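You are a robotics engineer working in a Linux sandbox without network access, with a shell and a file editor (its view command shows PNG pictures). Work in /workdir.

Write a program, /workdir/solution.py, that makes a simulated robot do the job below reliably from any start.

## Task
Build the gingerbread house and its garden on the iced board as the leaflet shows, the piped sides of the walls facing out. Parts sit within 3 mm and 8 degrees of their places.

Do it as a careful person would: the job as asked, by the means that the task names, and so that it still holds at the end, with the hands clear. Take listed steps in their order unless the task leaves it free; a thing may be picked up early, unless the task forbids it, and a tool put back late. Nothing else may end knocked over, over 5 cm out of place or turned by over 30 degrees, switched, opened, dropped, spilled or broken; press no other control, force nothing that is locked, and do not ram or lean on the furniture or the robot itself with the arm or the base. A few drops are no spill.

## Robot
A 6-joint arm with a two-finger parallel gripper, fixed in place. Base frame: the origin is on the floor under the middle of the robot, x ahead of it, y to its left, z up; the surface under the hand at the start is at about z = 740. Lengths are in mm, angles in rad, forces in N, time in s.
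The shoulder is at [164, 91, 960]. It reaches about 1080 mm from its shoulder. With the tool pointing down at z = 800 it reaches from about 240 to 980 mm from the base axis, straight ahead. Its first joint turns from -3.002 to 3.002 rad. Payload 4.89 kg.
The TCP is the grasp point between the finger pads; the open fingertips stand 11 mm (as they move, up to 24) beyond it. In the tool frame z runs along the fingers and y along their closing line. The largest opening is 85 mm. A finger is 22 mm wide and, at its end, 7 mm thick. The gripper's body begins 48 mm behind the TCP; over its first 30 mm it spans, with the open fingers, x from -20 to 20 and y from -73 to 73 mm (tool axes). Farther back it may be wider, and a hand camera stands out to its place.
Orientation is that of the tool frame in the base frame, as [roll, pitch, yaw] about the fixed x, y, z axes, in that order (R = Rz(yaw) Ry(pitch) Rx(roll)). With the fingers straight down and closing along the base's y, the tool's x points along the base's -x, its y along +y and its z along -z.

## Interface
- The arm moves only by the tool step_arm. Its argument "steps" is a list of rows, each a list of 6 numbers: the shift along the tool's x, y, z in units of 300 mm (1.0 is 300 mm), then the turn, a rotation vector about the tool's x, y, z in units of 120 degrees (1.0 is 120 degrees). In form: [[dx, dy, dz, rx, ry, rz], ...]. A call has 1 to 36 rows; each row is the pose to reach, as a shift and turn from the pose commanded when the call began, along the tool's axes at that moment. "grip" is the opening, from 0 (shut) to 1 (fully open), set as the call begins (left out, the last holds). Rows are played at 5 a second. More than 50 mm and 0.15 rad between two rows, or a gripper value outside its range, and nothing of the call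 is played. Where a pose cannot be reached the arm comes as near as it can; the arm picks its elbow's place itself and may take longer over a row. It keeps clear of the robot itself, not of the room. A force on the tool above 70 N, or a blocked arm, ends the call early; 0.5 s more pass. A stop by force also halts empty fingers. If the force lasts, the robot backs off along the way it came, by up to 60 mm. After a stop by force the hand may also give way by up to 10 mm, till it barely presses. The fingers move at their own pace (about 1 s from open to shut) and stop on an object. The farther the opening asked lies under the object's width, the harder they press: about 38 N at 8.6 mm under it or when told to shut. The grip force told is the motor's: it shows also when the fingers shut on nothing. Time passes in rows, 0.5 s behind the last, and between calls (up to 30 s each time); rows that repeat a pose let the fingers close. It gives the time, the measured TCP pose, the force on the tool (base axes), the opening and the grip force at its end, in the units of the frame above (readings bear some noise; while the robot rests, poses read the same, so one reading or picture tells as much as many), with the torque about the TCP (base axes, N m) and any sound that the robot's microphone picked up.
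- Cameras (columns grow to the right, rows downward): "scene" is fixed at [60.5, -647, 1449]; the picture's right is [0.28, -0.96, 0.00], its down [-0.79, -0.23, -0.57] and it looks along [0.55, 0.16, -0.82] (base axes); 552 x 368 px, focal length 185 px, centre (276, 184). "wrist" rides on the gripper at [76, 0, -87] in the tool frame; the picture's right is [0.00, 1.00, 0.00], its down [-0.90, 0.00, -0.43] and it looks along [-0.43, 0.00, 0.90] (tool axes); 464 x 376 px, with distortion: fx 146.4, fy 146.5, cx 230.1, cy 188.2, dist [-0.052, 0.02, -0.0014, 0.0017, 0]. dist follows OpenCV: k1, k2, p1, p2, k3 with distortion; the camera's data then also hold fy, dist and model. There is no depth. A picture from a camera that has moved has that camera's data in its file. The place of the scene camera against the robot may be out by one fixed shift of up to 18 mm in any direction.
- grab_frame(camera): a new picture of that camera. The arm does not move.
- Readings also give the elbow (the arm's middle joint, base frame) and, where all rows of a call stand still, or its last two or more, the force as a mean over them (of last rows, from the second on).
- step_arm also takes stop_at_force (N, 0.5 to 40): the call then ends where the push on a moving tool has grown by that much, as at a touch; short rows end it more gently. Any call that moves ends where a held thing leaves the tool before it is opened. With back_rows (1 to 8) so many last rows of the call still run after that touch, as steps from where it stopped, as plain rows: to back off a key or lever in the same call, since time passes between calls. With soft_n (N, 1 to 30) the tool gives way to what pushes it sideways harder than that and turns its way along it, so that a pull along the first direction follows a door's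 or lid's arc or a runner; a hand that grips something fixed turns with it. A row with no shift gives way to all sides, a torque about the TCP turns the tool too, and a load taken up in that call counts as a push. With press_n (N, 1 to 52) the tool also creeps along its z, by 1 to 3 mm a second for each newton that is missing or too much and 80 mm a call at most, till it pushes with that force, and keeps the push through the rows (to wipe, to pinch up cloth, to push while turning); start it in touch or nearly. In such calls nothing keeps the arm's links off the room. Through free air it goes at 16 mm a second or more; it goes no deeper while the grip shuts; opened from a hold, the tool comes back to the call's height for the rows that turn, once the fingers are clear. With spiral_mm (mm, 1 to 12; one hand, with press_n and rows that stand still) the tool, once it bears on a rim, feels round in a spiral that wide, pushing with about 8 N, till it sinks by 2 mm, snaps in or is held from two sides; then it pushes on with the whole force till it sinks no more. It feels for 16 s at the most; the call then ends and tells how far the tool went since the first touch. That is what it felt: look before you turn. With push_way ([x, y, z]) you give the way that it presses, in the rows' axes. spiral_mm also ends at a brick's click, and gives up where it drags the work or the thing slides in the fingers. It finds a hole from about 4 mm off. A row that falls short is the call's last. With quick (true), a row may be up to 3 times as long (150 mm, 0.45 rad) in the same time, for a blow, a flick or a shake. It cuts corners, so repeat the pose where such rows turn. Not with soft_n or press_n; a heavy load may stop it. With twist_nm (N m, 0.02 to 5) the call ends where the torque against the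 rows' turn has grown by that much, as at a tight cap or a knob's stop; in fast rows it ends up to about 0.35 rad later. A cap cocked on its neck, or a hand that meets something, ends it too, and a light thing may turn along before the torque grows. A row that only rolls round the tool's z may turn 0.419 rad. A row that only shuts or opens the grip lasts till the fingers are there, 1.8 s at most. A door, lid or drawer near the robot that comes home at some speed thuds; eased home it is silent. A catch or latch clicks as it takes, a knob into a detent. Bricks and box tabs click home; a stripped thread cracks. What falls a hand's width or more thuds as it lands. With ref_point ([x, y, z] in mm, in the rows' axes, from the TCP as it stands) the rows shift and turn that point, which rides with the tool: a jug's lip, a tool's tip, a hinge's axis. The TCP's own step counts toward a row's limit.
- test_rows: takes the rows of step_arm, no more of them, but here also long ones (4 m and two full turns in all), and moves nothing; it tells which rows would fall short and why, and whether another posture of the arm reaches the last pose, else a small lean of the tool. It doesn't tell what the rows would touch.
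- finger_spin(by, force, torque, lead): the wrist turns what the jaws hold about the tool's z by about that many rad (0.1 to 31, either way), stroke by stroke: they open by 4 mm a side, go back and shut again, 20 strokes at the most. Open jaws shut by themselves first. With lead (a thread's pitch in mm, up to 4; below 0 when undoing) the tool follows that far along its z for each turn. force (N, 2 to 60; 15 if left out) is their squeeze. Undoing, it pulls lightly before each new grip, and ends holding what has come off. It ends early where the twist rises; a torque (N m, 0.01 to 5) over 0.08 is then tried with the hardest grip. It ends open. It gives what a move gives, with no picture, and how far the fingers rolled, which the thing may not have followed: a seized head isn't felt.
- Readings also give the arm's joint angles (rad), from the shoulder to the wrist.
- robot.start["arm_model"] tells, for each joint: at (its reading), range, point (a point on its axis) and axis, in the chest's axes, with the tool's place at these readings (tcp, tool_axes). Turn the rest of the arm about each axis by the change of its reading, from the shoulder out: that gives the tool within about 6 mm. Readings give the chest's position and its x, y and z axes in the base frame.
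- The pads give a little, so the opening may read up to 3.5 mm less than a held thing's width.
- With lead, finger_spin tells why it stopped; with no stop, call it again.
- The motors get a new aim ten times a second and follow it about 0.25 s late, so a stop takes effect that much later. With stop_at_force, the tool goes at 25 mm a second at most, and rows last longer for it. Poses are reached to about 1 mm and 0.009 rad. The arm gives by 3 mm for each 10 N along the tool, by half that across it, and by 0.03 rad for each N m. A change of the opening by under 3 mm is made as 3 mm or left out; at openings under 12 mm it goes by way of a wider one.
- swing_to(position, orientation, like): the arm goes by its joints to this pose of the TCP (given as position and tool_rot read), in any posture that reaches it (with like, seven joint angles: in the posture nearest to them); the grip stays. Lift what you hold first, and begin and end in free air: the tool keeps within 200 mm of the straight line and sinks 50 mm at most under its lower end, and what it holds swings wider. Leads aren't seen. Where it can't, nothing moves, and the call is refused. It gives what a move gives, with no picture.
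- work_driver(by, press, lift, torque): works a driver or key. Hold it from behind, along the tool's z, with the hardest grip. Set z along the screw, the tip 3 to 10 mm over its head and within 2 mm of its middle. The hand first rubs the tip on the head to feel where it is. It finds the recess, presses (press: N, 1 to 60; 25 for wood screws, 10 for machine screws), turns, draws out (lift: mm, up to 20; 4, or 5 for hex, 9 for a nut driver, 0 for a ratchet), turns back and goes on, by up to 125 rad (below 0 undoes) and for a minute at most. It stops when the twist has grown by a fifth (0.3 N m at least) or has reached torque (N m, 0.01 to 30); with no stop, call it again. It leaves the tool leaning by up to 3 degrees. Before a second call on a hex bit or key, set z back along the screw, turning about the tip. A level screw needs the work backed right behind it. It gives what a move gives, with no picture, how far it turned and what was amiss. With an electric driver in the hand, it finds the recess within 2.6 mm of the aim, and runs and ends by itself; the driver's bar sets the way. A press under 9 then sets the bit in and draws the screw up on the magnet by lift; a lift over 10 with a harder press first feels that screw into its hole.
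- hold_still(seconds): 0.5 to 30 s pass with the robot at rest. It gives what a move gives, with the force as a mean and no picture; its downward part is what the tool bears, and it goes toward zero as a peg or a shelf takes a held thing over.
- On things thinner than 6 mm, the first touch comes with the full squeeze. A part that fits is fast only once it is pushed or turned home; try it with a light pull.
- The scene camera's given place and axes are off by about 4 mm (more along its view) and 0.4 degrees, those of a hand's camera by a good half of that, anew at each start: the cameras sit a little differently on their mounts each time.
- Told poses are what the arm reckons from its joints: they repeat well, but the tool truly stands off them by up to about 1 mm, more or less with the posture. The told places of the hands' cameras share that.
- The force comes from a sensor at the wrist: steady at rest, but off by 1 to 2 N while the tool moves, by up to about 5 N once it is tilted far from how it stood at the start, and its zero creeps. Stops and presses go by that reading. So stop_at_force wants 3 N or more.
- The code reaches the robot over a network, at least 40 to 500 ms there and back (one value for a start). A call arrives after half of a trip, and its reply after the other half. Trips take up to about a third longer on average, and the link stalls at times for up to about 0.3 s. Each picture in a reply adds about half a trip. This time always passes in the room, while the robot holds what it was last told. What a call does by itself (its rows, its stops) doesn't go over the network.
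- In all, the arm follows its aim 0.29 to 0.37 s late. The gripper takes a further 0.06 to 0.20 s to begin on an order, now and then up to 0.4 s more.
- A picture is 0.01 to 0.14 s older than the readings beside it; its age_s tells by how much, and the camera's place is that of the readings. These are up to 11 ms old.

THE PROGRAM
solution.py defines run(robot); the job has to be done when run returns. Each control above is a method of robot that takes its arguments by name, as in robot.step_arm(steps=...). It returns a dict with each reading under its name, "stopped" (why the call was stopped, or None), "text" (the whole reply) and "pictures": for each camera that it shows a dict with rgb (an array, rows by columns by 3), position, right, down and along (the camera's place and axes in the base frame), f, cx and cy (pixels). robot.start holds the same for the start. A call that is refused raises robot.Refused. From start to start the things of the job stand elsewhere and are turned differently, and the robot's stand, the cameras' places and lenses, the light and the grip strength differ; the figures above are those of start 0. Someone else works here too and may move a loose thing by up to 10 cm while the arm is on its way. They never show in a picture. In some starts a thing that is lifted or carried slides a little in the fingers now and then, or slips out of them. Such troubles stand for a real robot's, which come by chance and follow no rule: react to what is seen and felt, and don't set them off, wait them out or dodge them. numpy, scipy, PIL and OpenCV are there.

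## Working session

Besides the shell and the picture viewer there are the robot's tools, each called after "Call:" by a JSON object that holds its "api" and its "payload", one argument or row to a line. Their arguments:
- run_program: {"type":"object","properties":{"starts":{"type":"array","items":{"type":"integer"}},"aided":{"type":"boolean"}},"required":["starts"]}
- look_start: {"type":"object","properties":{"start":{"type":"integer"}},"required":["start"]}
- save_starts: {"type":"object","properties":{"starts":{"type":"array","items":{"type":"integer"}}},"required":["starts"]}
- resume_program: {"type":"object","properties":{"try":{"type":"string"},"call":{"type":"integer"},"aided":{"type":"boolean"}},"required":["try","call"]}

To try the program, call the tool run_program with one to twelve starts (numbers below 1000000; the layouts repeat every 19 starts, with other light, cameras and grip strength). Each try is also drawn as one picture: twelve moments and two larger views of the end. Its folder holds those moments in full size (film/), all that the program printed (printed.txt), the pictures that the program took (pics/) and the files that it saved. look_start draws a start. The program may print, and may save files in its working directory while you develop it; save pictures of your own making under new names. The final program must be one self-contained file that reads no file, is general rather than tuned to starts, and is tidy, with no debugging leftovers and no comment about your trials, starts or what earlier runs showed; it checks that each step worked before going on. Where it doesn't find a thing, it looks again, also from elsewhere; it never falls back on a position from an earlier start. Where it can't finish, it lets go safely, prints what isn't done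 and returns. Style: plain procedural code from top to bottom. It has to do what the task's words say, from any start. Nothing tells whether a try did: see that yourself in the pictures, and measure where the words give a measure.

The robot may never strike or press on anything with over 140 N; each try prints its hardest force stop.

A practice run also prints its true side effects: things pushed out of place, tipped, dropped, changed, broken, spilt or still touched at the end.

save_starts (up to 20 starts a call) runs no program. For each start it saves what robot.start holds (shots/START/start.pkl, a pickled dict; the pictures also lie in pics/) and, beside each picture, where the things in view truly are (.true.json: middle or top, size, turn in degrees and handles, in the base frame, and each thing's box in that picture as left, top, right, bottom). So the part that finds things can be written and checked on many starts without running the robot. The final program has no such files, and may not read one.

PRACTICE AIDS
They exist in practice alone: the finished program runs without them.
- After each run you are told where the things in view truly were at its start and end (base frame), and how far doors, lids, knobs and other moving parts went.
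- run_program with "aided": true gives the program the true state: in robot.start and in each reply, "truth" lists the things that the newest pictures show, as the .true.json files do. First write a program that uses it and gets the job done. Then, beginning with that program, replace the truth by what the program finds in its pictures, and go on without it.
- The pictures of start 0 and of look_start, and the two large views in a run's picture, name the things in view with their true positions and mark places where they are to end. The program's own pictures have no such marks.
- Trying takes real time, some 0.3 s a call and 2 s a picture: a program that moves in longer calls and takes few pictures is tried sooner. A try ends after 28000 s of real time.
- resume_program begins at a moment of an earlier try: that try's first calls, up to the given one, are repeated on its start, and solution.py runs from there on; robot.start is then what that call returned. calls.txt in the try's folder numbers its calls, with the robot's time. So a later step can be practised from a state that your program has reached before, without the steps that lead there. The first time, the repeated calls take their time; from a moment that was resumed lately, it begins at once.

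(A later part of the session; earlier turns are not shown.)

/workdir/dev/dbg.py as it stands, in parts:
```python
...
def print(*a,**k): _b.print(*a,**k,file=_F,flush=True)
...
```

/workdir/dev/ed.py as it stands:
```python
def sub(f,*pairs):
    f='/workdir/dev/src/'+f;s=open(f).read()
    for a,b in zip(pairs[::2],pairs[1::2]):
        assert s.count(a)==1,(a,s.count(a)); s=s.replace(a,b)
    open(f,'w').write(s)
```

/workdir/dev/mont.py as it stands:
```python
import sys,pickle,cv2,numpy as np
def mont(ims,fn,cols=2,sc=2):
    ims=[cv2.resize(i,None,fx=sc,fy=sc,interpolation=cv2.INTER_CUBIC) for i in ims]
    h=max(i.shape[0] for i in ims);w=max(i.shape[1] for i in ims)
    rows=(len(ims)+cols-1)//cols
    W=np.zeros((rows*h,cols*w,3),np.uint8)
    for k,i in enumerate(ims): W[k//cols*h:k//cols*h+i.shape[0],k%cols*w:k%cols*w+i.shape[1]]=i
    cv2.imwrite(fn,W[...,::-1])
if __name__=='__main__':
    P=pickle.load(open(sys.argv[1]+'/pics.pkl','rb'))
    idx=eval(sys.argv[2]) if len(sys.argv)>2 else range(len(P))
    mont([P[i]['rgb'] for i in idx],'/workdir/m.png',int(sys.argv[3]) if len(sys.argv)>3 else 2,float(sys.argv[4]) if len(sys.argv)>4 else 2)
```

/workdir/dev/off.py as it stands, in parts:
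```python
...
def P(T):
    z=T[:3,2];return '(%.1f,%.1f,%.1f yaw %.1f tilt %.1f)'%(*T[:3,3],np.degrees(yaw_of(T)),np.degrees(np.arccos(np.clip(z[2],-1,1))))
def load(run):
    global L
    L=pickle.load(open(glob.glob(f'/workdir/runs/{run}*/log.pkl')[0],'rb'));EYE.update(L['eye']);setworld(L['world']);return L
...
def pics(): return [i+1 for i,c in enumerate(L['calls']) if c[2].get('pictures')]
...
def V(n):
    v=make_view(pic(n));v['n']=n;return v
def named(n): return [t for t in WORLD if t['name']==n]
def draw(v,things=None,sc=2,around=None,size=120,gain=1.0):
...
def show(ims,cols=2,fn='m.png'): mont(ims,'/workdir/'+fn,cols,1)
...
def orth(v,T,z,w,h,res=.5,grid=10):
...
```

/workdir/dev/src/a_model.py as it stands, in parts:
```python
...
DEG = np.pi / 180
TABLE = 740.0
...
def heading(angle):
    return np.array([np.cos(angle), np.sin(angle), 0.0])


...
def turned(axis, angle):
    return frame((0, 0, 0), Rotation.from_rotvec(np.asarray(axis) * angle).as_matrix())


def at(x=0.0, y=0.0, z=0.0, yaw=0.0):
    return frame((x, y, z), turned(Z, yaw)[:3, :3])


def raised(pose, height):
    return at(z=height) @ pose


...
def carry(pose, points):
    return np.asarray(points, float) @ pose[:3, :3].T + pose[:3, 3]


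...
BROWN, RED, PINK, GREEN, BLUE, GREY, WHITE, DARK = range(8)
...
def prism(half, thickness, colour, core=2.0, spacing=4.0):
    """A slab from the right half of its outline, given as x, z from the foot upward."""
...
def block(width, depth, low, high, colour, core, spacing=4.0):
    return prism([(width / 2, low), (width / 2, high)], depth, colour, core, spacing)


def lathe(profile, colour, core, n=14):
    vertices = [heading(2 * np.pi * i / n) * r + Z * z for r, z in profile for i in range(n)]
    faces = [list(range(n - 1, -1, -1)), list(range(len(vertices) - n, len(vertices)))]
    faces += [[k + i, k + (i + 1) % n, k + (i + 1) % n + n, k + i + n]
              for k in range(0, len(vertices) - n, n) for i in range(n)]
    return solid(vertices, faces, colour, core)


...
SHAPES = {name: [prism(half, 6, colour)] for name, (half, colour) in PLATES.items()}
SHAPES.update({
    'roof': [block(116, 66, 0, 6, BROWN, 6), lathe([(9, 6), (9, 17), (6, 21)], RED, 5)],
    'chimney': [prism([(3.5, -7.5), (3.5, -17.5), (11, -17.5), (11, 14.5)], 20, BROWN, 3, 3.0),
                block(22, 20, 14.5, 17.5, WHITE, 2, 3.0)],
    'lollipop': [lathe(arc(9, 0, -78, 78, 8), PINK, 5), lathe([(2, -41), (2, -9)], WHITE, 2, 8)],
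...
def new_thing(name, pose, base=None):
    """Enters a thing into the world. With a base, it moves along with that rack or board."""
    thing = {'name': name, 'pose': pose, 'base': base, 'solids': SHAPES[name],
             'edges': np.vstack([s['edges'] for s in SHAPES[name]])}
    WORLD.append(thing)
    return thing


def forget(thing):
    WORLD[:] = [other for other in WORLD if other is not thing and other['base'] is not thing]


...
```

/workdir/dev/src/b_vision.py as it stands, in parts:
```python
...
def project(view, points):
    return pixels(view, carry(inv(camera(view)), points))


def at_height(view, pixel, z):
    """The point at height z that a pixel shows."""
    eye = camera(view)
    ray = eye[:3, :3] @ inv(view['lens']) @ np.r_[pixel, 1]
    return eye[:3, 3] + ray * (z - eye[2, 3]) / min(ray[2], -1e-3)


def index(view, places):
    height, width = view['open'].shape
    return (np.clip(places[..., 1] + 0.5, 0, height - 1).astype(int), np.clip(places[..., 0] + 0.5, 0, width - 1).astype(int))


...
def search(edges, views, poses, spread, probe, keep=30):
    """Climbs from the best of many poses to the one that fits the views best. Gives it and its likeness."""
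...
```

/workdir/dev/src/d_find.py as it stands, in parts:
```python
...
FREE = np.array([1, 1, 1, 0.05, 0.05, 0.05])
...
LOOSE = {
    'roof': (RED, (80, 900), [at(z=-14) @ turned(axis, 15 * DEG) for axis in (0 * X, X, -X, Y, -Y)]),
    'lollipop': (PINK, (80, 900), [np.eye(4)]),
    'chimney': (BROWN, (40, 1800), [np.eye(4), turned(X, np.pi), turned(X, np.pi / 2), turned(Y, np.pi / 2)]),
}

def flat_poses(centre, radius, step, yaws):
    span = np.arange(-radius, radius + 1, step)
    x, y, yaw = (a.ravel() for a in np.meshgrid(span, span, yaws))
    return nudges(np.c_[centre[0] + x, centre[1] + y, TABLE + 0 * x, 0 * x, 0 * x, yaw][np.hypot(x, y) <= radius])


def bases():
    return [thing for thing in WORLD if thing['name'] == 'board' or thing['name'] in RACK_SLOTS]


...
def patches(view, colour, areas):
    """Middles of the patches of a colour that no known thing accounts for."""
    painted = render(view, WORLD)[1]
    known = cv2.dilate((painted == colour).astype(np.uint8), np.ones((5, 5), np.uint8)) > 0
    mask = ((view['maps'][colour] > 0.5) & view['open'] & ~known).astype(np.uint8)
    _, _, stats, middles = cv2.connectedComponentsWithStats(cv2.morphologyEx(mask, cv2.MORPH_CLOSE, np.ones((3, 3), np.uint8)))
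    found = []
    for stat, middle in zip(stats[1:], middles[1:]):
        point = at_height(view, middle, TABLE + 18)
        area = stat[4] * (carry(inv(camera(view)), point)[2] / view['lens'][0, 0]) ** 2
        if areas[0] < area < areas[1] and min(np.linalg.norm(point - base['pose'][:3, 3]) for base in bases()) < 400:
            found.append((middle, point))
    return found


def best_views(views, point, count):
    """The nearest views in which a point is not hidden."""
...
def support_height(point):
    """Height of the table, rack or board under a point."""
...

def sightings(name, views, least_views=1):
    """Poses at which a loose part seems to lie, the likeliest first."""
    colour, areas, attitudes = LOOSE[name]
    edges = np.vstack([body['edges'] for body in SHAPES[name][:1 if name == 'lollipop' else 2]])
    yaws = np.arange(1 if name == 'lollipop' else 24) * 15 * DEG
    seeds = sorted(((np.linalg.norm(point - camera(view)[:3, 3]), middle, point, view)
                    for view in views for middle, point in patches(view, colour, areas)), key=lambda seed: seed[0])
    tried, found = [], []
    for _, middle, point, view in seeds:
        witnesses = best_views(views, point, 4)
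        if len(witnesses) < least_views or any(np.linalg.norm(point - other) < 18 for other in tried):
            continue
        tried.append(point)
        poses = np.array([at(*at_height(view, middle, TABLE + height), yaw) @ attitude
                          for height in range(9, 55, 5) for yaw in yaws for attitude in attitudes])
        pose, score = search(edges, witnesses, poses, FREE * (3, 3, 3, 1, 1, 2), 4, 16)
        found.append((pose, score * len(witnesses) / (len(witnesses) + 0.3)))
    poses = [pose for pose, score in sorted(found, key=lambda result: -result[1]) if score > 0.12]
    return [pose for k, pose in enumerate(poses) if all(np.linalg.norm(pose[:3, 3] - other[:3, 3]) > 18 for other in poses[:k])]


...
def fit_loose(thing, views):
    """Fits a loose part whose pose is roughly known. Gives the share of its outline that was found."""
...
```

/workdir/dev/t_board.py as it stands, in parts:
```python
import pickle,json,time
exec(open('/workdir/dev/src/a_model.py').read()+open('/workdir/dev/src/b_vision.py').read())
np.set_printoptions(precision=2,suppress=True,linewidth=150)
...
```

Call:
{"api": "run_program", "payload": {
  "starts": [3,7,8,9,13,15]
}}

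```text
start 3: the program ran to its end; ended at 89 s after 43 calls; force stops 0; side effects: none; picture: runs/015_start3/film.png
truly, at the start (base frame, mm): iced board middle [426.0, -474.0, 750.0], turned -46.0 degrees; biscuit door middle [555.0, -298.0, 769.0], turned -135.0 degrees; ridge biscuit middle [91.0, -643.0, 762.0], turned -138.0 degrees; biscuit chimney middle [508.0, -213.0, 771.0], turned 49.0 degrees; iced snowman middle [239.0, -577.0, 775.0], turned -138.0 degrees; biscuit wall middle [703.0, -226.0, 777.0], turned -135.0 degrees; doorway gable middle [742.0, -272.0, 789.0], turned -135.0 degrees; roof biscuit middle [586.0, -145.0, 764.0], turned 99.0 degrees; forked tree half middle [647.0, -368.0, 779.0], turned -135.0 degrees; pointed tree half middle [604.0, -326.0, 784.0], turned -135.0 degrees; gingerbread man middle [600.0, -252.0, 778.0], turned -135.0 degrees; biscuit fence middle [671.0, -181.0, 763.0], turned -135.0 degrees; pink lollipop middle [432.0, -249.0, 762.0], turned -34.0 degrees; biscuit wall middle [161.0, -722.0, 777.0], turned -138.0 degrees; window gable middle [205.0, -763.0, 789.0], turned -138.0 degrees; roof biscuit middle [93.0, -540.0, 764.0], turned 135.0 degrees
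truly, at the end (base frame, mm): iced board middle [426.0, -474.0, 750.0], turned -46.0 degrees; biscuit door middle [555.0, -298.0, 769.0], turned -135.0 degrees; ridge biscuit middle [91.0, -643.0, 762.0], turned -138.0 degrees; biscuit chimney middle [508.0, -213.0, 771.0], turned 49.0 degrees; iced snowman middle [239.0, -577.0, 775.0], turned -138.0 degrees; biscuit wall middle [703.0, -226.0, 777.0], turned -135.0 degrees; doorway gable middle [742.0, -272.0, 789.0], turned -135.0 degrees; roof biscuit middle [586.0, -145.0, 764.0], turned 99.0 degrees; forked tree half middle [647.0, -368.0, 779.0], turned -135.0 degrees; pointed tree half middle [604.0, -326.0, 784.0], turned -135.0 degrees; gingerbread man middle [600.0, -252.0, 778.0], turned -135.0 degrees; biscuit fence middle [671.0, -181.0, 763.0], turned -135.0 degrees; pink lollipop middle [432.0, -249.0, 762.0], turned -34.0 degrees; biscuit wall middle [161.0, -722.0, 777.0], turned -138.0 degrees; window gable middle [205.0, -763.0, 789.0], turned -138.0 degrees; roof biscuit middle [93.0, -540.0, 764.0], turned 135.0 degrees
[2, 2, 0]
calls 43 real 116 cpu 18

start 7: the program ran to its end; ended at 94 s after 47 calls; force stops 0; side effects: none; picture: runs/015_start7/film.png
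truly, at the start (base frame, mm): iced board middle [443.0, -522.0, 750.0], turned 138.0 degrees; biscuit door middle [510.0, -304.0, 769.0], turned -142.0 degrees; ridge biscuit middle [88.0, -727.0, 762.0], turned -131.0 degrees; biscuit chimney middle [619.0, -91.0, 771.0], turned -3.0 degrees; iced snowman middle [228.0, -644.0, 775.0], turned -131.0 degrees; biscuit wall middle [666.0, -251.0, 777.0], turned -142.0 degrees; doorway gable middle [699.0, -302.0, 789.0], turned -142.0 degrees; roof biscuit middle [520.0, -144.0, 764.0], turned -75.0 degrees; forked tree half middle [593.0, -385.0, 779.0], turned -142.0 degrees; pointed tree half middle [556.0, -338.0, 784.0], turned -142.0 degrees; gingerbread man middle [561.0, -264.0, 778.0], turned -142.0 degrees; biscuit fence middle [640.0, -202.0, 763.0], turned -142.0 degrees; pink lollipop middle [454.0, -208.0, 769.0], turned -142.0 degrees; biscuit wall middle [167.0, -797.0, 777.0], turned -131.0 degrees; window gable middle [215.0, -833.0, 789.0], turned -131.0 degrees; roof biscuit middle [-5.0, -666.0, 761.0], turned -129.0 degrees
truly, at the end (base frame, mm): iced board middle [443.0, -522.0, 750.0], turned 138.0 degrees; biscuit door middle [510.0, -304.0, 769.0], turned -142.0 degrees; biscuit chimney middle [619.0, -91.0, 771.0], turned -3.0 degrees; iced snowman middle [228.0, -644.0, 775.0], turned -131.0 degrees; biscuit wall middle [666.0, -251.0, 777.0], turned -142.0 degrees; doorway gable middle [699.0, -302.0, 789.0], turned -142.0 degrees; roof biscuit middle [520.0, -144.0, 764.0], turned -75.0 degrees; forked tree half middle [593.0, -385.0, 779.0], turned -142.0 degrees; pointed tree half middle [556.0, -338.0, 784.0], turned -142.0 degrees; gingerbread man middle [561.0, -264.0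, 778.0], turned -142.0 degrees; biscuit fence middle [640.0, -202.0, 763.0], turned -142.0 degrees; window gable middle [215.0, -833.0, 789.0], turned -131.0 degrees; forked tree half middle [305.0, -732.0, 779.0], turned -131.0 degrees; pointed tree half middle [260.0, -692.0, 784.0], turned -131.0 degrees; gingerbread man middle [185.0, -693.0, 778.0], turned -131.0 degrees; blue biscuit rack middle [589.0, -242.0, 747.0], turned -142.0 degrees
[2, 2, 0]
calls 47 real 122 cpu 20

start 8: the program ran to its end; ended at 97 s after 47 calls; force stops 0; side effects: none; picture: runs/015_start8/film.png
truly, at the start (base frame, mm): iced board middle [439.0, -403.0, 750.0], turned -138.0 degrees; biscuit door middle [566.0, -186.0, 769.0], turned -142.0 degrees; ridge biscuit middle [80.0, -594.0, 762.0], turned -137.0 degrees; biscuit chimney middle [683.0, -308.0, 751.0], turned -64.0 degrees; iced snowman middle [227.0, -525.0, 775.0], turned -137.0 degrees; biscuit wall middle [722.0, -133.0, 777.0], turned -142.0 degrees; doorway gable middle [755.0, -183.0, 789.0], turned -142.0 degrees; roof biscuit middle [585.0, -38.0, 764.0], turned 176.0 degrees; forked tree half middle [649.0, -267.0, 779.0], turned -142.0 degrees; pointed tree half middle [612.0, -219.0, 784.0], turned -142.0 degrees; gingerbread man middle [617.0, -145.0, 778.0], turned -142.0 degrees; biscuit fence middle [695.0, -83.0, 763.0], turned -142.0 degrees; pink lollipop middle [510.0, -90.0, 769.0], turned -142.0 degrees; biscuit wall middle [151.0, -671.0, 777.0], turned -137.0 degrees; window gable middle [195.0, -711.0, 789.0], turned -137.0 degrees; roof biscuit middle [57.0, -516.0, 764.0], turned 55.0 degrees
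truly, at the end (base frame, mm): iced board middle [439.0, -403.0, 750.0], turned -138.0 degrees; ridge biscuit middle [80.0, -594.0, 762.0], turned -137.0 degrees; biscuit chimney middle [683.0, -308.0, 751.0], turned -64.0 degrees; iced snowman middle [227.0, -525.0, 775.0], turned -137.0 degrees; biscuit wall middle [722.0, -133.0, 777.0], turned -142.0 degrees; doorway gable middle [755.0, -183.0, 789.0], turned -142.0 degrees; roof biscuit middle [585.0, -38.0, 764.0], turned 176.0 degrees; forked tree half middle [649.0, -267.0, 779.0], turned -142.0 degrees; pointed tree half middle [612.0, -219.0, 784.0], turned -142.0 degrees; gingerbread man middle [617.0, -145.0, 778.0], turned -142.0 degrees; biscuit fence middle [695.0, -83.0, 763.0], turned -142.0 degrees; biscuit wall middle [151.0, -671.0, 777.0], turned -137.0 degrees; window gable middle [195.0, -711.0, 789.0], turned -137.0 degrees; roof biscuit middle [57.0, -516.0, 764.0], turned 55.0 degrees; forked tree half middle [294.0, -619.0, 779.0], turned -137.0 degrees; pointed tree half middle [254.0, -575.0, 784.0], turned -137.0 degrees
[2, 2, 0]
calls 47 real 124 cpu 19

start 9: the program ran to its end; ended at 95 s after 47 calls; force stops 0; side effects: none; picture: runs/015_start9/film.png
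truly, at the start (base frame, mm): iced board middle [599.0, -533.0, 750.0], turned -50.0 degrees; biscuit door middle [669.0, -328.0, 769.0], turned -137.0 degrees; ridge biscuit middle [229.0, -710.0, 762.0], turned -131.0 degrees; biscuit chimney middle [737.0, -228.0, 771.0], turned -145.0 degrees; iced snowman middle [369.0, -626.0, 775.0], turned -131.0 degrees; biscuit wall middle [820.0, -263.0, 777.0], turned -137.0 degrees; doorway gable middle [857.0, -310.0, 789.0], turned -137.0 degrees; roof biscuit middle [783.0, -108.0, 764.0], turned 94.0 degrees; forked tree half middle [758.0, -402.0, 779.0], turned -137.0 degrees; pointed tree half middle [718.0, -358.0, 784.0], turned -137.0 degrees; gingerbread man middle [717.0, -284.0, 778.0], turned -137.0 degrees; biscuit fence middle [790.0, -216.0, 763.0], turned -137.0 degrees; pink lollipop middle [605.0, -237.0, 769.0], turned -137.0 degrees; biscuit wall middle [308.0, -779.0, 777.0], turned -131.0 degrees; window gable middle [356.0, -815.0, 789.0], turned -131.0 degrees; roof biscuit middle [186.0, -671.0, 764.0], turned -131.0 degrees
truly, at the end (base frame, mm): iced board middle [599.0, -533.0, 750.0], turned -50.0 degrees; ridge biscuit middle [229.0, -710.0, 762.0], turned -131.0 degrees; iced snowman middle [369.0, -626.0, 775.0], turned -131.0 degrees; forked tree half middle [758.0, -402.0, 779.0], turned -137.0 degrees; pointed tree half middle [718.0, -358.0, 784.0], turned -137.0 degrees; biscuit wall middle [308.0, -779.0, 777.0], turned -131.0 degrees; window gable middle [356.0, -815.0, 789.0], turned -131.0 degrees; roof biscuit middle [186.0, -671.0, 764.0], turned -131.0 degrees; forked tree half middle [446.0, -714.0, 779.0], turned -131.0 degrees; pointed tree half middle [401.0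, -674.0, 784.0], turned -131.0 degrees; gingerbread man middle [326.0, -675.0, 778.0], turned -131.0 degrees; biscuit fence middle [260.0, -750.0, 763.0], turned -131.0 degrees; pink lollipop middle [309.0, -535.0, 757.0], turned 146.0 degrees; gingerbread leaflet middle [950.0, -612.0, 873.0], turned -135.0 degrees; blue biscuit rack middle [743.0, -260.0, 747.0], turned -137.0 degrees; teal t-shirt middle [1113.0, -272.0, 775.0], its own corners (two of the hem, then the upper outer ends) [[1167.0, -332.0, 742.0], [1100.0, -291.0, 741.0], [1171.0, -190.0, 741.0], [1104.0, -366.0, 743.0]], the middle of its top edge [1085.0, -169.0, 742.0], 17% lying open
[2, 2, 0]
calls 47 real 125 cpu 20

start 13: the program ran to its end; ended at 96 s after 43 calls; force stops 0; side effects: none; picture: runs/015_start13/film.png
truly, at the start (base frame, mm): iced board middle [469.0, -433.0, 750.0], turned -135.0 degrees; biscuit door middle [596.0, -240.0, 769.0], turned -131.0 degrees; ridge biscuit middle [125.0, -610.0, 762.0], turned -135.0 degrees; biscuit chimney middle [725.0, -390.0, 750.0], turned 179.0 degrees; iced snowman middle [269.0, -535.0, 775.0], turned -135.0 degrees; biscuit wall middle [739.0, -159.0, 777.0], turned -131.0 degrees; doorway gable middle [781.0, -202.0, 789.0], turned -131.0 degrees; roof biscuit middle [565.0, -155.0, 764.0], turned 49.0 degrees; forked tree half middle [693.0, -304.0, 779.0], turned -131.0 degrees; pointed tree half middle [647.0, -265.0, 784.0], turned -131.0 degrees; gingerbread man middle [639.0, -191.0, 778.0], turned -131.0 degrees; biscuit fence middle [704.0, -115.0, 763.0], turned -131.0 degrees; biscuit wall middle [199.0, -684.0, 777.0], turned -135.0 degrees; window gable middle [245.0, -723.0, 789.0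], turned -135.0 degrees; roof biscuit middle [83.0, -569.0, 764.0], turned -135.0 degrees; forked tree half middle [340.0, -627.0, 779.0], turned -135.0 degrees
truly, at the end (base frame, mm): iced board middle [469.0, -433.0, 750.0], turned -135.0 degrees; biscuit door middle [596.0, -240.0, 769.0], turned -131.0 degrees; ridge biscuit middle [125.0, -610.0, 762.0], turned -135.0 degrees; biscuit chimney middle [725.0, -390.0, 750.0], turned 179.0 degrees; iced snowman middle [269.0, -535.0, 775.0], turned -135.0 degrees; biscuit wall middle [739.0, -159.0, 777.0], turned -131.0 degrees; doorway gable middle [781.0, -202.0, 789.0], turned -131.0 degrees; roof biscuit middle [565.0, -155.0, 764.0], turned 49.0 degrees; forked tree half middle [693.0, -304.0, 779.0], turned -131.0 degrees; pointed tree half middle [647.0, -265.0, 784.0], turned -131.0 degrees; gingerbread man middle [639.0, -191.0, 778.0], turned -131.0 degrees; biscuit fence middle [704.0, -115.0, 763.0], turned -131.0 degrees; biscuit wall middle [199.0, -684.0, 777.0], turned -135.0 degrees; window gable middle [245.0, -723.0, 789.0], turned -135.0 degrees; roof biscuit middle [83.0, -569.0, 764.0], turned -135.0 degrees; forked tree half middle [340.0, -627.0, 779.0], turned -135.0 degrees
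[2, 2, 1]
calls 43 real 116 cpu 18

start 15: the program ran to its end; ended at 107 s after 51 calls; force stops 0; side effects: none; picture: runs/015_start15/film.png
truly, at the start (base frame, mm): iced board middle [463.0, -355.0, 750.0], turned -36.0 degrees; biscuit door middle [593.0, -168.0, 769.0], turned -137.0 degrees; ridge biscuit middle [150.0, -626.0, 762.0], turned -122.0 degrees; biscuit chimney middle [606.0, -119.0, 771.0], turned 46.0 degrees; iced snowman middle [274.0, -521.0, 775.0], turned -122.0 degrees; biscuit wall middle [745.0, -104.0, 777.0], turned -137.0 degrees; doorway gable middle [781.0, -152.0, 789.0], turned -137.0 degrees; roof biscuit middle [662.0, 75.0, 764.0], turned -49.0 degrees; forked tree half middle [682.0, -243.0, 779.0], turned -137.0 degrees; pointed tree half middle [641.0, -199.0, 784.0], turned -137.0 degrees; gingerbread man middle [641.0, -124.0, 778.0], turned -137.0 degrees; biscuit fence middle [715.0, -57.0, 763.0], turned -137.0 degrees; pink lollipop middle [794.0, -36.0, 753.0], turned 94.0 degrees; biscuit wall middle [239.0, -681.0, 777.0], turned -122.0 degrees; window gable middle [292.0, -709.0, 789.0], turned -122.0 degrees; roof biscuit middle [100.0, -595.0, 764.0], turned -122.0 degrees
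truly, at the end (base frame, mm): iced board middle [463.0, -355.0, 750.0], turned -36.0 degrees; biscuit door middle [593.0, -168.0, 769.0], turned -137.0 degrees; ridge biscuit middle [150.0, -626.0, 762.0], turned -122.0 degrees; biscuit chimney middle [606.0, -119.0, 771.0], turned 46.0 degrees; iced snowman middle [274.0, -521.0, 775.0], turned -122.0 degrees; biscuit wall middle [745.0, -104.0, 777.0], turned -137.0 degrees; doorway gable middle [781.0, -152.0, 789.0], turned -137.0 degrees; roof biscuit middle [662.0, 75.0, 764.0], turned -49.0 degrees; forked tree half middle [682.0, -243.0, 779.0], turned -137.0 degrees; pointed tree half middle [641.0, -199.0, 784.0], turned -137.0 degrees; gingerbread man middle [641.0, -124.0, 778.0], turned -137.0 degrees; biscuit fence middle [715.0, -57.0, 763.0], turned -137.0 degrees; biscuit wall middle [239.0, -681.0, 777.0], turned -122.0 degrees; window gable middle [292.0, -709.0, 789.0], turned -122.0 degrees; roof biscuit middle [100.0, -595.0, 764.0], turned -122.0 degrees; forked tree half middle [364.0, -594.0, 779.0], turned -122.0 degrees
[2, 2, 0]
calls 51 real 139 cpu 20
```

```bash
cd /workdir; cat > dev/tr.py <<'E'
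import json,sys
def truth(s):
    T={}
    for c in ('scene','wrist'):
        for t in json.load(open(f'/workdir/shots/{s%19}/pics/000_{c}.true.json'))['things']: T[t['name'],tuple(t['centre'])]=t
    return list(T.values())
E
for s in 3 7 8 9 13 15; do echo == $s; grep -E "FOUND|Error|Failed" runs/015_start$s/log.txt; python -c "
exec(open('dev/tr.py').read())
print('   true',[(t['name'][-7:],[int(x) for x in t['centre']],t['yaw'],t['tilt']) for t in truth($s) if any(k in t['name'] for k in ('roof','lolli','chim'))])"; done
```

```text
== 3
FOUND roof ['(93.7,-539.9,754.0 yaw -44.0 tilt 0.0)', '(586.9,-144.7,754.0 yaw 99.1 tilt 0.0)']
FOUND lollipop ['(155.3,-505.0,785.9 yaw -0.0 tilt 1.1)', '(429.4,-255.9,749.0 yaw -25.2 tilt 152.8)']
FOUND chimney []
   true [('chimney', [508, -213, 771], 49.0, 0), ('biscuit', [586, -145, 764], 99.0, 0), ('ollipop', [432, -249, 762], -34.0, 152), ('biscuit', [93, -540, 764], 135.0, 0)]
== 7
FOUND roof ['(-2.4,-667.5,751.9 yaw 50.9 tilt 19.1)', '(520.1,-143.2,754.0 yaw -74.4 tilt 0.0)']
FOUND lollipop ['(454.0,-207.7,785.8 yaw 0.0 tilt 0.6)', '(235.3,-573.2,750.4 yaw 87.4 tilt 80.2)']
FOUND chimney []
   true [('chimney', [619, -91, 771], -3.0, 0), ('biscuit', [520, -144, 764], -75.0, 0), ('ollipop', [454, -208, 769], -142.0, 0), ('biscuit', [-5, -666, 761], -129.0, 19)]
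== 8
FOUND roof ['(57.6,-515.6,754.0 yaw 55.6 tilt 0.0)', '(584.7,-37.9,754.0 yaw 176.7 tilt 0.0)']
FOUND lollipop ['(509.5,-89.4,786.0 yaw 0.0 tilt 1.1)', '(142.1,-453.7,785.3 yaw -0.0 tilt 0.7)']
FOUND chimney []
   true [('chimney', [683, -308, 751], -64.0, 88), ('biscuit', [585, -38, 764], 176.0, 0), ('ollipop', [510, -90, 769], -142.0, 0), ('biscuit', [57, -516, 764], 55.0, 0)]
== 9
FOUND roof ['(186.1,-671.0,754.0 yaw -131.5 tilt 0.0)', '(781.9,-109.2,754.2 yaw 93.6 tilt 12.4)']
FOUND lollipop ['(605.8,-237.0,786.4 yaw -0.0 tilt 1.1)', '(316.2,-522.7,749.7 yaw 150.1 tilt 122.7)']
FOUND chimney []
   true [('chimney', [737, -228, 771], -145.0, 0), ('biscuit', [783, -108, 764], 94.0, 13), ('ollipop', [605, -237, 769], -137.0, 0), ('biscuit', [186, -671, 764], -131.0, 0)]
== 13
FOUND roof ['(82.3,-567.6,754.0 yaw 45.2 tilt 0.0)', '(564.0,-155.7,754.0 yaw -131.4 tilt 0.0)']
FOUND lollipop ['(281.9,-370.7,750.6 yaw 106.1 tilt 82.7)', '(720.6,-24.3,750.3 yaw 86.0 tilt 109.0)']
FOUND chimney ['(724.5,-390.3,747.1 yaw -72.2 tilt 82.4)']
   true [('chimney', [725, -390, 750], 179.0, 88), ('biscuit', [565, -155, 764], 49.0, 0), ('biscuit', [83, -569, 764], -135.0, 0)]
== 15
FOUND roof ['(100.9,-594.5,754.0 yaw 58.1 tilt 0.0)', '(662.0,75.3,754.0 yaw -48.6 tilt 0.0)']
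FOUND lollipop ['(200.0,-412.0,750.5 yaw 90.5 tilt 81.9)', '(808.9,-38.5,749.7 yaw 76.7 tilt 107.2)']
FOUND chimney []
   true [('chimney', [606, -119, 771], 46.0, 0), ('biscuit', [662, 75, 764], -49.0, 0), ('ollipop', [794, -36, 753], 94.0, 107), ('biscuit', [100, -595, 764], -122.0, 0)]
```

```bash
cd /workdir; grep "fit chimney" runs/015_start{3,7,8,9,13,15}/log.txt | cut -c9-150 | head -30; python - <<'E'
exec(open('dev/off.py').read())
ims=[]
for run,p in (('015_start3',(508,-213,771)),('015_start7',(619,-91,771)),('015_start8',(683,-308,751)),('015_start9',(737,-228,771)),('015_start13',(725,-390,750)),('015_start15',(606,-119,771))):
    load(run);vs=[V(n) for n in pics()]
    f=[f for f in L['fits'] if f['name']=='chimney' and np.linalg.norm(f['pose'][:3,3]-p)<20]
    th=[new_thing('chimney',max(f,key=lambda f:f['share'])['pose'])] if f else []
    w=best_views(vs,np.array(p,float),2)
    for v in (w+w+w)[:2]:
        ims.append(draw(v,th,sc=5,around=p,size=56,gain=1.3))
show(ims,6)
E
```

```text
_start3/log.txt:   fit chimney [41, 43] share 0.47 d [ -0.8   0.3   1.2   1.6   2.5 -13.7] (508.5,-212.9,771.7 yaw -131.0 tilt 3.0)
_start3/log.txt:   fit chimney [41, 43] share 0.47 d [-0.7  0.1 -0.   0.   0.   0.2] (509.0,-212.4,771.5 yaw -130.8 tilt 0.0)
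_start3/log.txt:   fit chimney [41, 43] share 0.28 d [ -0.6   1.3   1.3   5.2   6.6 -13.5] (508.0,-211.9,771.7 yaw -41.4 tilt 8.8)
_start7/log.txt:   fit chimney [41, 43] share 0.12 d [-0.8  0.4  1.1 -0.1 -2.1 -0.4] (719.7,-657.5,794.0 yaw 54.9 tilt 85.7)
_start7/log.txt:   fit chimney [41, 43] share 0.09 d [ -1.5  -3.4   0.4  -4.9   3.4 -10. ] (720.6,-659.2,789.7 yaw 138.6 tilt 83.2)
_start7/log.txt:   fit chimney [45, 47] share 0.13 d [ 3.5  4.3  1.4 13.6  8.1  3.2] (610.6,-89.4,781.1 yaw 73.5 tilt 88.9)
_start7/log.txt:   fit chimney [45, 47] share 0.13 d [  4.2   1.1   1.4  -3.1 -14.2  -4.8] (609.8,-89.7,785.7 yaw 87.9 tilt 76.8)
_start8/log.txt:   fit chimney [41, 43] share 0.22 d [-0.1 -0.4  0.   2.3 -2.9 -0.5] (746.6,-554.9,784.8 yaw 41.7 tilt 80.4)
_start8/log.txt:   fit chimney [41, 43] share 0.14 d [-0.2 -1.9  0.2 -5.7 -0.2 -1.2] (746.7,-554.6,782.9 yaw 154.1 tilt 77.8)
_start8/log.txt:   fit chimney [45, 47] share 0.48 d [-3.  -0.9 -1.5 -2.2  9.1  5. ] (681.0,-306.9,754.0 yaw 50.6 tilt 93.1)
_start8/log.txt:   fit chimney [45, 47] share 0.39 d [-1.8 -0.8 -1.1  5.3  1.3 -3.5] (680.7,-308.0,750.3 yaw 27.1 tilt 89.6)
_start8/log.txt:   fit chimney [45, 47] share 0.40 d [-0.   0.  -0.   0.  -0.1 -0. ] (680.6,-307.9,750.0 yaw 27.0 tilt 90.0)
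_start9/log.txt:   fit chimney [41, 43] share 0.47 d [-1.  -1.7  3.6 -2.4  3.4 -0.4] (737.4,-227.9,771.2 yaw -145.2 tilt 2.5)
_start9/log.txt:   fit chimney [41, 43] share 0.47 d [-0.5  0.1 -0.   0.   0.   0.2] (737.9,-227.6,771.5 yaw -145.1 tilt 0.0)
_start9/log.txt:   fit chimney [41, 43] share 0.39 d [ 0.3  1.2  4.4  4.6 -0.  -0.4] (738.8,-229.4,772.1 yaw -55.0 tilt 2.4)
_start9/log.txt:   fit chimney [41, 43] share 0.39 d [-0.5  0.3  0.  -0.  -0.   0.1] (738.7,-228.8,771.5 yaw -54.9 tilt 0.0)
_start9/log.txt:   fit chimney [45, 47] share 0.31 d [ 0.7  1.3 -0.2 -5.5  1.5  2.9] (809.7,-663.7,769.2 yaw -75.3 tilt 85.0)
_start9/log.txt:   fit chimney [45, 47] share 0.23 d [ 2.3  0.1 -1.6  6.6  4.7  4.5] (811.4,-663.5,769.9 yaw -45.6 tilt 90.1)
_start9/log.txt:   fit chimney [45, 47] share 0.26 d [-1.8 -0.   0.3 -0.6  3.7 -0.3] (829.3,-645.4,767.4 yaw -63.3 tilt 92.3)
_start9/log.txt:   fit chimney [45, 47] share 0.20 d [ 0.6 -3.1 -0.  -3.3  0.6  0.5] (829.2,-645.6,762.5 yaw 131.7 tilt 85.4)
_start13/log.txt:   fit chimney [41, 43] share 0.59 d [  0.2   0.    1.1   1.5 -12.    1.5] (724.5,-390.3,747.1 yaw -72.2 tilt 82.4)
_start13/log.txt:   fit chimney [41, 43] share 0.48 d [  0.4  -0.1   1.8 -16.1  -1.6   2.5] (724.8,-391.0,747.1 yaw -1.4 tilt 78.4)
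_start15/log.txt:   fit chimney [41, 43] share 0.39 d [-2.6  1.8  7.5  0.7 -0.3  2.6] (609.4,-117.5,764.4 yaw 45.0 tilt 2.1)
_start15/log.txt:   fit chimney [41, 43] share 0.28 d [ 1.3  2.   0.4 -1.  -2.8  1.8] (610.4,-117.6,757.3 yaw 134.2 tilt 2.2)
_start15/log.txt:   fit chimney [45, 47] share 0.12 d [ 2.1 -0.7 -0.1 -0.8 -4.1 -3.4] (495.5,-871.4,773.8 yaw -114.6 tilt 90.9)
_start15/log.txt:   fit chimney [45, 47] share 0.12 d [ 0.9 -2.9 -0.  -3.3  1.2 -2.7] (495.0,-872.4,775.2 yaw -116.6 tilt 90.7)
_start15/log.txt:   fit chimney [45, 47] share 0.07 d [-0.5 -1.  -0.2  0.2  0.4 -1.3] (511.1,-840.6,773.7 yaw 138.6 tilt 95.1)
_start15/log.txt:   fit chimney [45, 47] share 0.06 d [ 2.5 -1.  -0.1 -0.6 -5.8  8.3] (510.2,-839.1,777.1 yaw 17.4 tilt 100.7)
_start15/log.txt:   fit chimney [49, 51] share 0.17 d [-0.7  0.5 -0.2  6.9  2.1 -7.3] (486.6,-865.9,782.8 yaw 3.4 tilt 96.9)
_start15/log.txt:   fit chimney [49, 51] share 0.17 d [ 3.3 -1.3  0.8 -4.4 -8.3  7.8] (488.7,-866.8,785.5 yaw -127.8 tilt 98.2)
```

View /workdir/m.png

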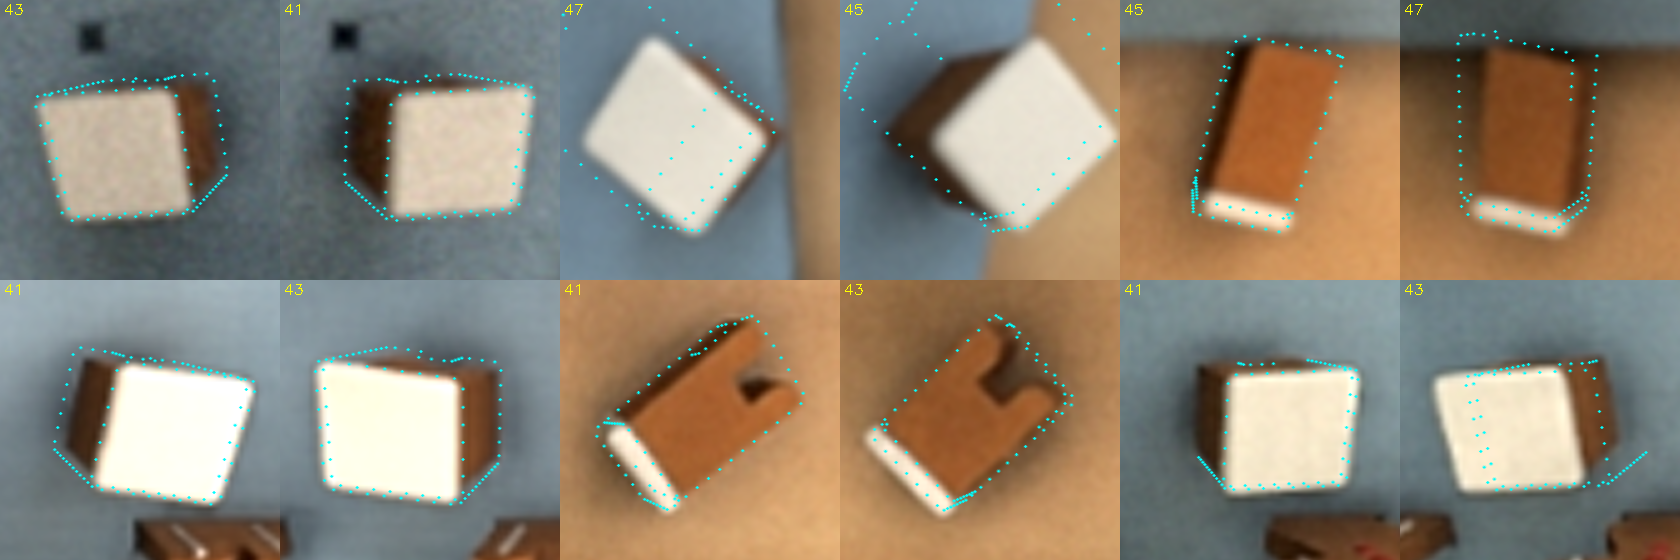

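```bash
cd /workdir; python - <<'E'
exec(open('dev/off.py').read())
ims=[]
load('015_start13');T=at(725,-390,0,179*DEG)
for n in (41,43): ims.append(orth(V(n),at(725,-390,0,18*DEG),759,60,60,.15,5))
load('015_start8')
for n in (45,47): ims.append(orth(V(n),at(683,-308,0,26*DEG),761,60,60,.15,5))
load('015_start3')
for n in (41,43): ims.append(orth(V(n),at(508.5,-212.7,0,49*DEG),789,60,60,.15,5))
load('015_start13')
t=named('roof')[0]
for n in (25,27): ims.append(orth(V(n),t['pose'],21,60,60,.15,5))
show(ims,4)
E
```

```text
(no output)
```

View /workdir/m.png

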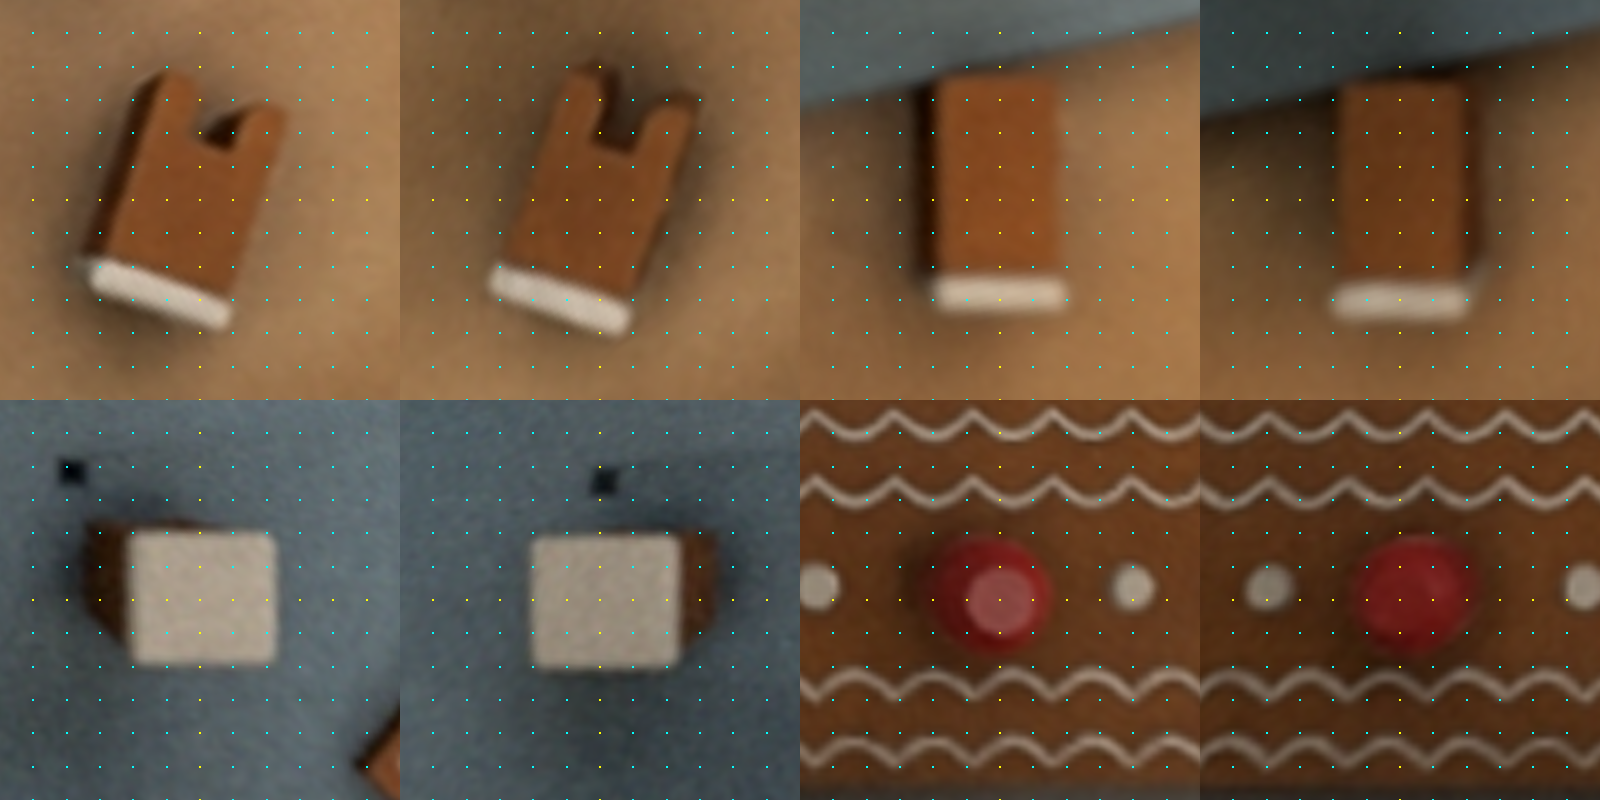

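```bash
cd /workdir; python - <<'E'
exec(open('dev/ed.py').read())
sub('a_model.py',"prism([(3.5, -7.5), (3.5, -17.5), (11, -17.5), (11, 14.5)], 20, BROWN, 3, 3.0)","prism([(3.5, -7.5), (3.5, -14.5), (5.5, -17.5), (10, -17.5), (10, 13.5)], 18, BROWN, 3, 3.0)",
"block(22, 20, 14.5, 17.5,","block(22, 20, 13.5, 17.5,","lathe([(9, 6), (9, 17), (6, 21)], RED, 5)","lathe([(9, 6), (9, 15), (7.5, 19), (5, 21)], RED, 5)")
sub('d_find.py',"""    'roof': (RED, (80, 900), [at(z=-14) @ turned(axis, 15 * DEG) for axis in (0 * X, X, -X, Y, -Y)]),
    'lollipop': (PINK, (80, 900), [np.eye(4)]),
    'chimney': (BROWN, (40, 1800), [np.eye(4), turned(X, np.pi), turned(X, np.pi / 2), turned(Y, np.pi / 2)]),
""","""    'roof': (RED, (80, 900), [at(z=-14) @ turned(axis, 15 * DEG) for axis in (0 * X, X, -X, Y, -Y)]),
    'lollipop': (PINK, (80, 900), [np.eye(4)]),
    'chimney': (BROWN, (40, 1800), [np.eye(4), turned(X, np.pi), turned(X, np.pi / 2), turned(Y, np.pi / 2)]),
""","""        poses = np.array([at(*at_height(view, middle, TABLE + height), yaw) @ attitude
                          for height in range(9, 55, 5) for yaw in yaws for attitude in attitudes])
        pose, score = search(edges, witnesses, poses, FREE * (3, 3, 3, 1, 1, 2), 4, 16)
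""","""        if colour == BROWN:
            poses, tipping = resting_poses(name, point, attitudes), 0.2
        else:
            poses, tipping = np.array([at(*at_height(view, middle, TABLE + height), yaw) @ attitude
                                       for height in range(9, 55, 5) for yaw in yaws for attitude in attitudes]), 1
        pose, score = search(edges, witnesses, poses, FREE * (2, 2, 2, tipping, tipping, 2 * tipping), 4, 24)
""","def sightings(",'''def resting_poses(name, point, attitudes):
    """Poses around a point in which a part rests on what is under it."""
    corners = np.vstack([body['vertices'] for body in SHAPES[name]])
    attitudes = np.array([raised(attitude, -carry(attitude, corners)[:, 2].min()) for attitude in attitudes])
    turns = np.array([at(yaw=yaw * DEG) @ attitudes for yaw in range(0, 360, 12)]).reshape(-1, 4, 4)
    spots = flat_poses(point, 20, 4, [0])
    spots[:, 2, 3] = [support_height(spot) for spot in spots[:, :3, 3]]
    return (spots[:, None] @ turns).reshape(-1, 4, 4)


def sightings(''',
"""        if areas[0] < area < areas[1] and min(np.linalg.norm(point - base['pose'][:3, 3]) for base in bases()) < 400:
""","""        around = index(view, project(view, [point + 35 * heading(k * np.pi / 8) for k in range(16)]))
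        on_paper = ((view['maps'][GREY][around] > 0.5) & (painted[around] < 0)).mean() > 0.55
        near = min(np.linalg.norm(point - base['pose'][:3, 3]) for base in bases()) < 420
        if areas[0] < area < areas[1] and near and not on_paper:
""")
E
cat > dev/t_chim.py <<'E'
exec(open('dev/off.py').read())
ims=[]
for run,p in (('015_start3',(508,-213,771)),('015_start7',(619,-91,771)),('015_start8',(683,-308,751)),('015_start9',(737,-228,771)),('015_start13',(725,-390,750)),('015_start15',(606,-119,771))):
    load(run);vs=[V(n) for n in pics()]
    for t in named('chimney'): forget(t)
    t0=time.time();print(run,p,[P(q) for q in sightings('chimney',vs[:11])[:4]],round(time.time()-t0))
    w=best_views(vs,np.array(p,float),2)
    s=sightings('chimney',w,2);th=[new_thing('chimney',s[0])]
    _r=refine
    def refine(*a,**k):
        x=_r(*a,**k);print('%.2f'%x,end=' ');return x
    print('  ',fit_loose(th[0],w),P(th[0]['pose']));refine=_r
    for v in w: ims.append(draw(v,th,sc=5,around=p,size=56,gain=1.3))
show(ims,6)
E
python dev/t_chim.py
```

```text
015_start3 (508, -213, 771) ['(508.2,-213.7,775.3 yaw -119.9 tilt 2.1)'] 1
0.38 0.36 0.54 0.49    0.4866413837247704 (509.1,-212.5,771.5 yaw 49.4 tilt 0.0)
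015_start7 (619, -91, 771) ['(617.0,-89.0,770.4 yaw 176.7 tilt 0.5)'] 1
0.52 0.31 0.28    0.5199180879754824 (617.9,-91.4,771.9 yaw -3.0 tilt 5.3)
015_start8 (683, -308, 751) ['(682.7,-307.9,751.7 yaw 36.2 tilt 88.9)'] 1
0.70 0.66 0.57    0.6587841837748404 (682.7,-307.2,751.0 yaw -53.7 tilt 90.0)
015_start9 (737, -228, 771) ['(739.1,-226.9,772.4 yaw 33.7 tilt 0.4)', '(880.1,-699.7,759.2 yaw 145.3 tilt 0.7)', '(864.7,-682.7,759.9 yaw 82.1 tilt 1.2)'] 4
0.51 0.51 0.42 0.41    0.513773056523796 (737.9,-227.7,771.5 yaw -145.1 tilt 0.0)
015_start13 (725, -390, 750) ['(723.9,-388.8,750.4 yaw -0.1 tilt 88.8)'] 3
0.76 0.65 0.58    0.7562850822361096 (724.0,-390.6,749.7 yaw -1.3 tilt 84.9)
015_start15 (606, -119, 771) ['(605.2,-119.2,773.7 yaw 45.8 tilt 0.6)', '(490.8,-910.8,752.0 yaw -121.2 tilt 89.7)'] 3
0.36 0.35 0.51 0.49    0.48777526659987724 (606.3,-118.3,771.5 yaw -133.7 tilt 0.0)
```

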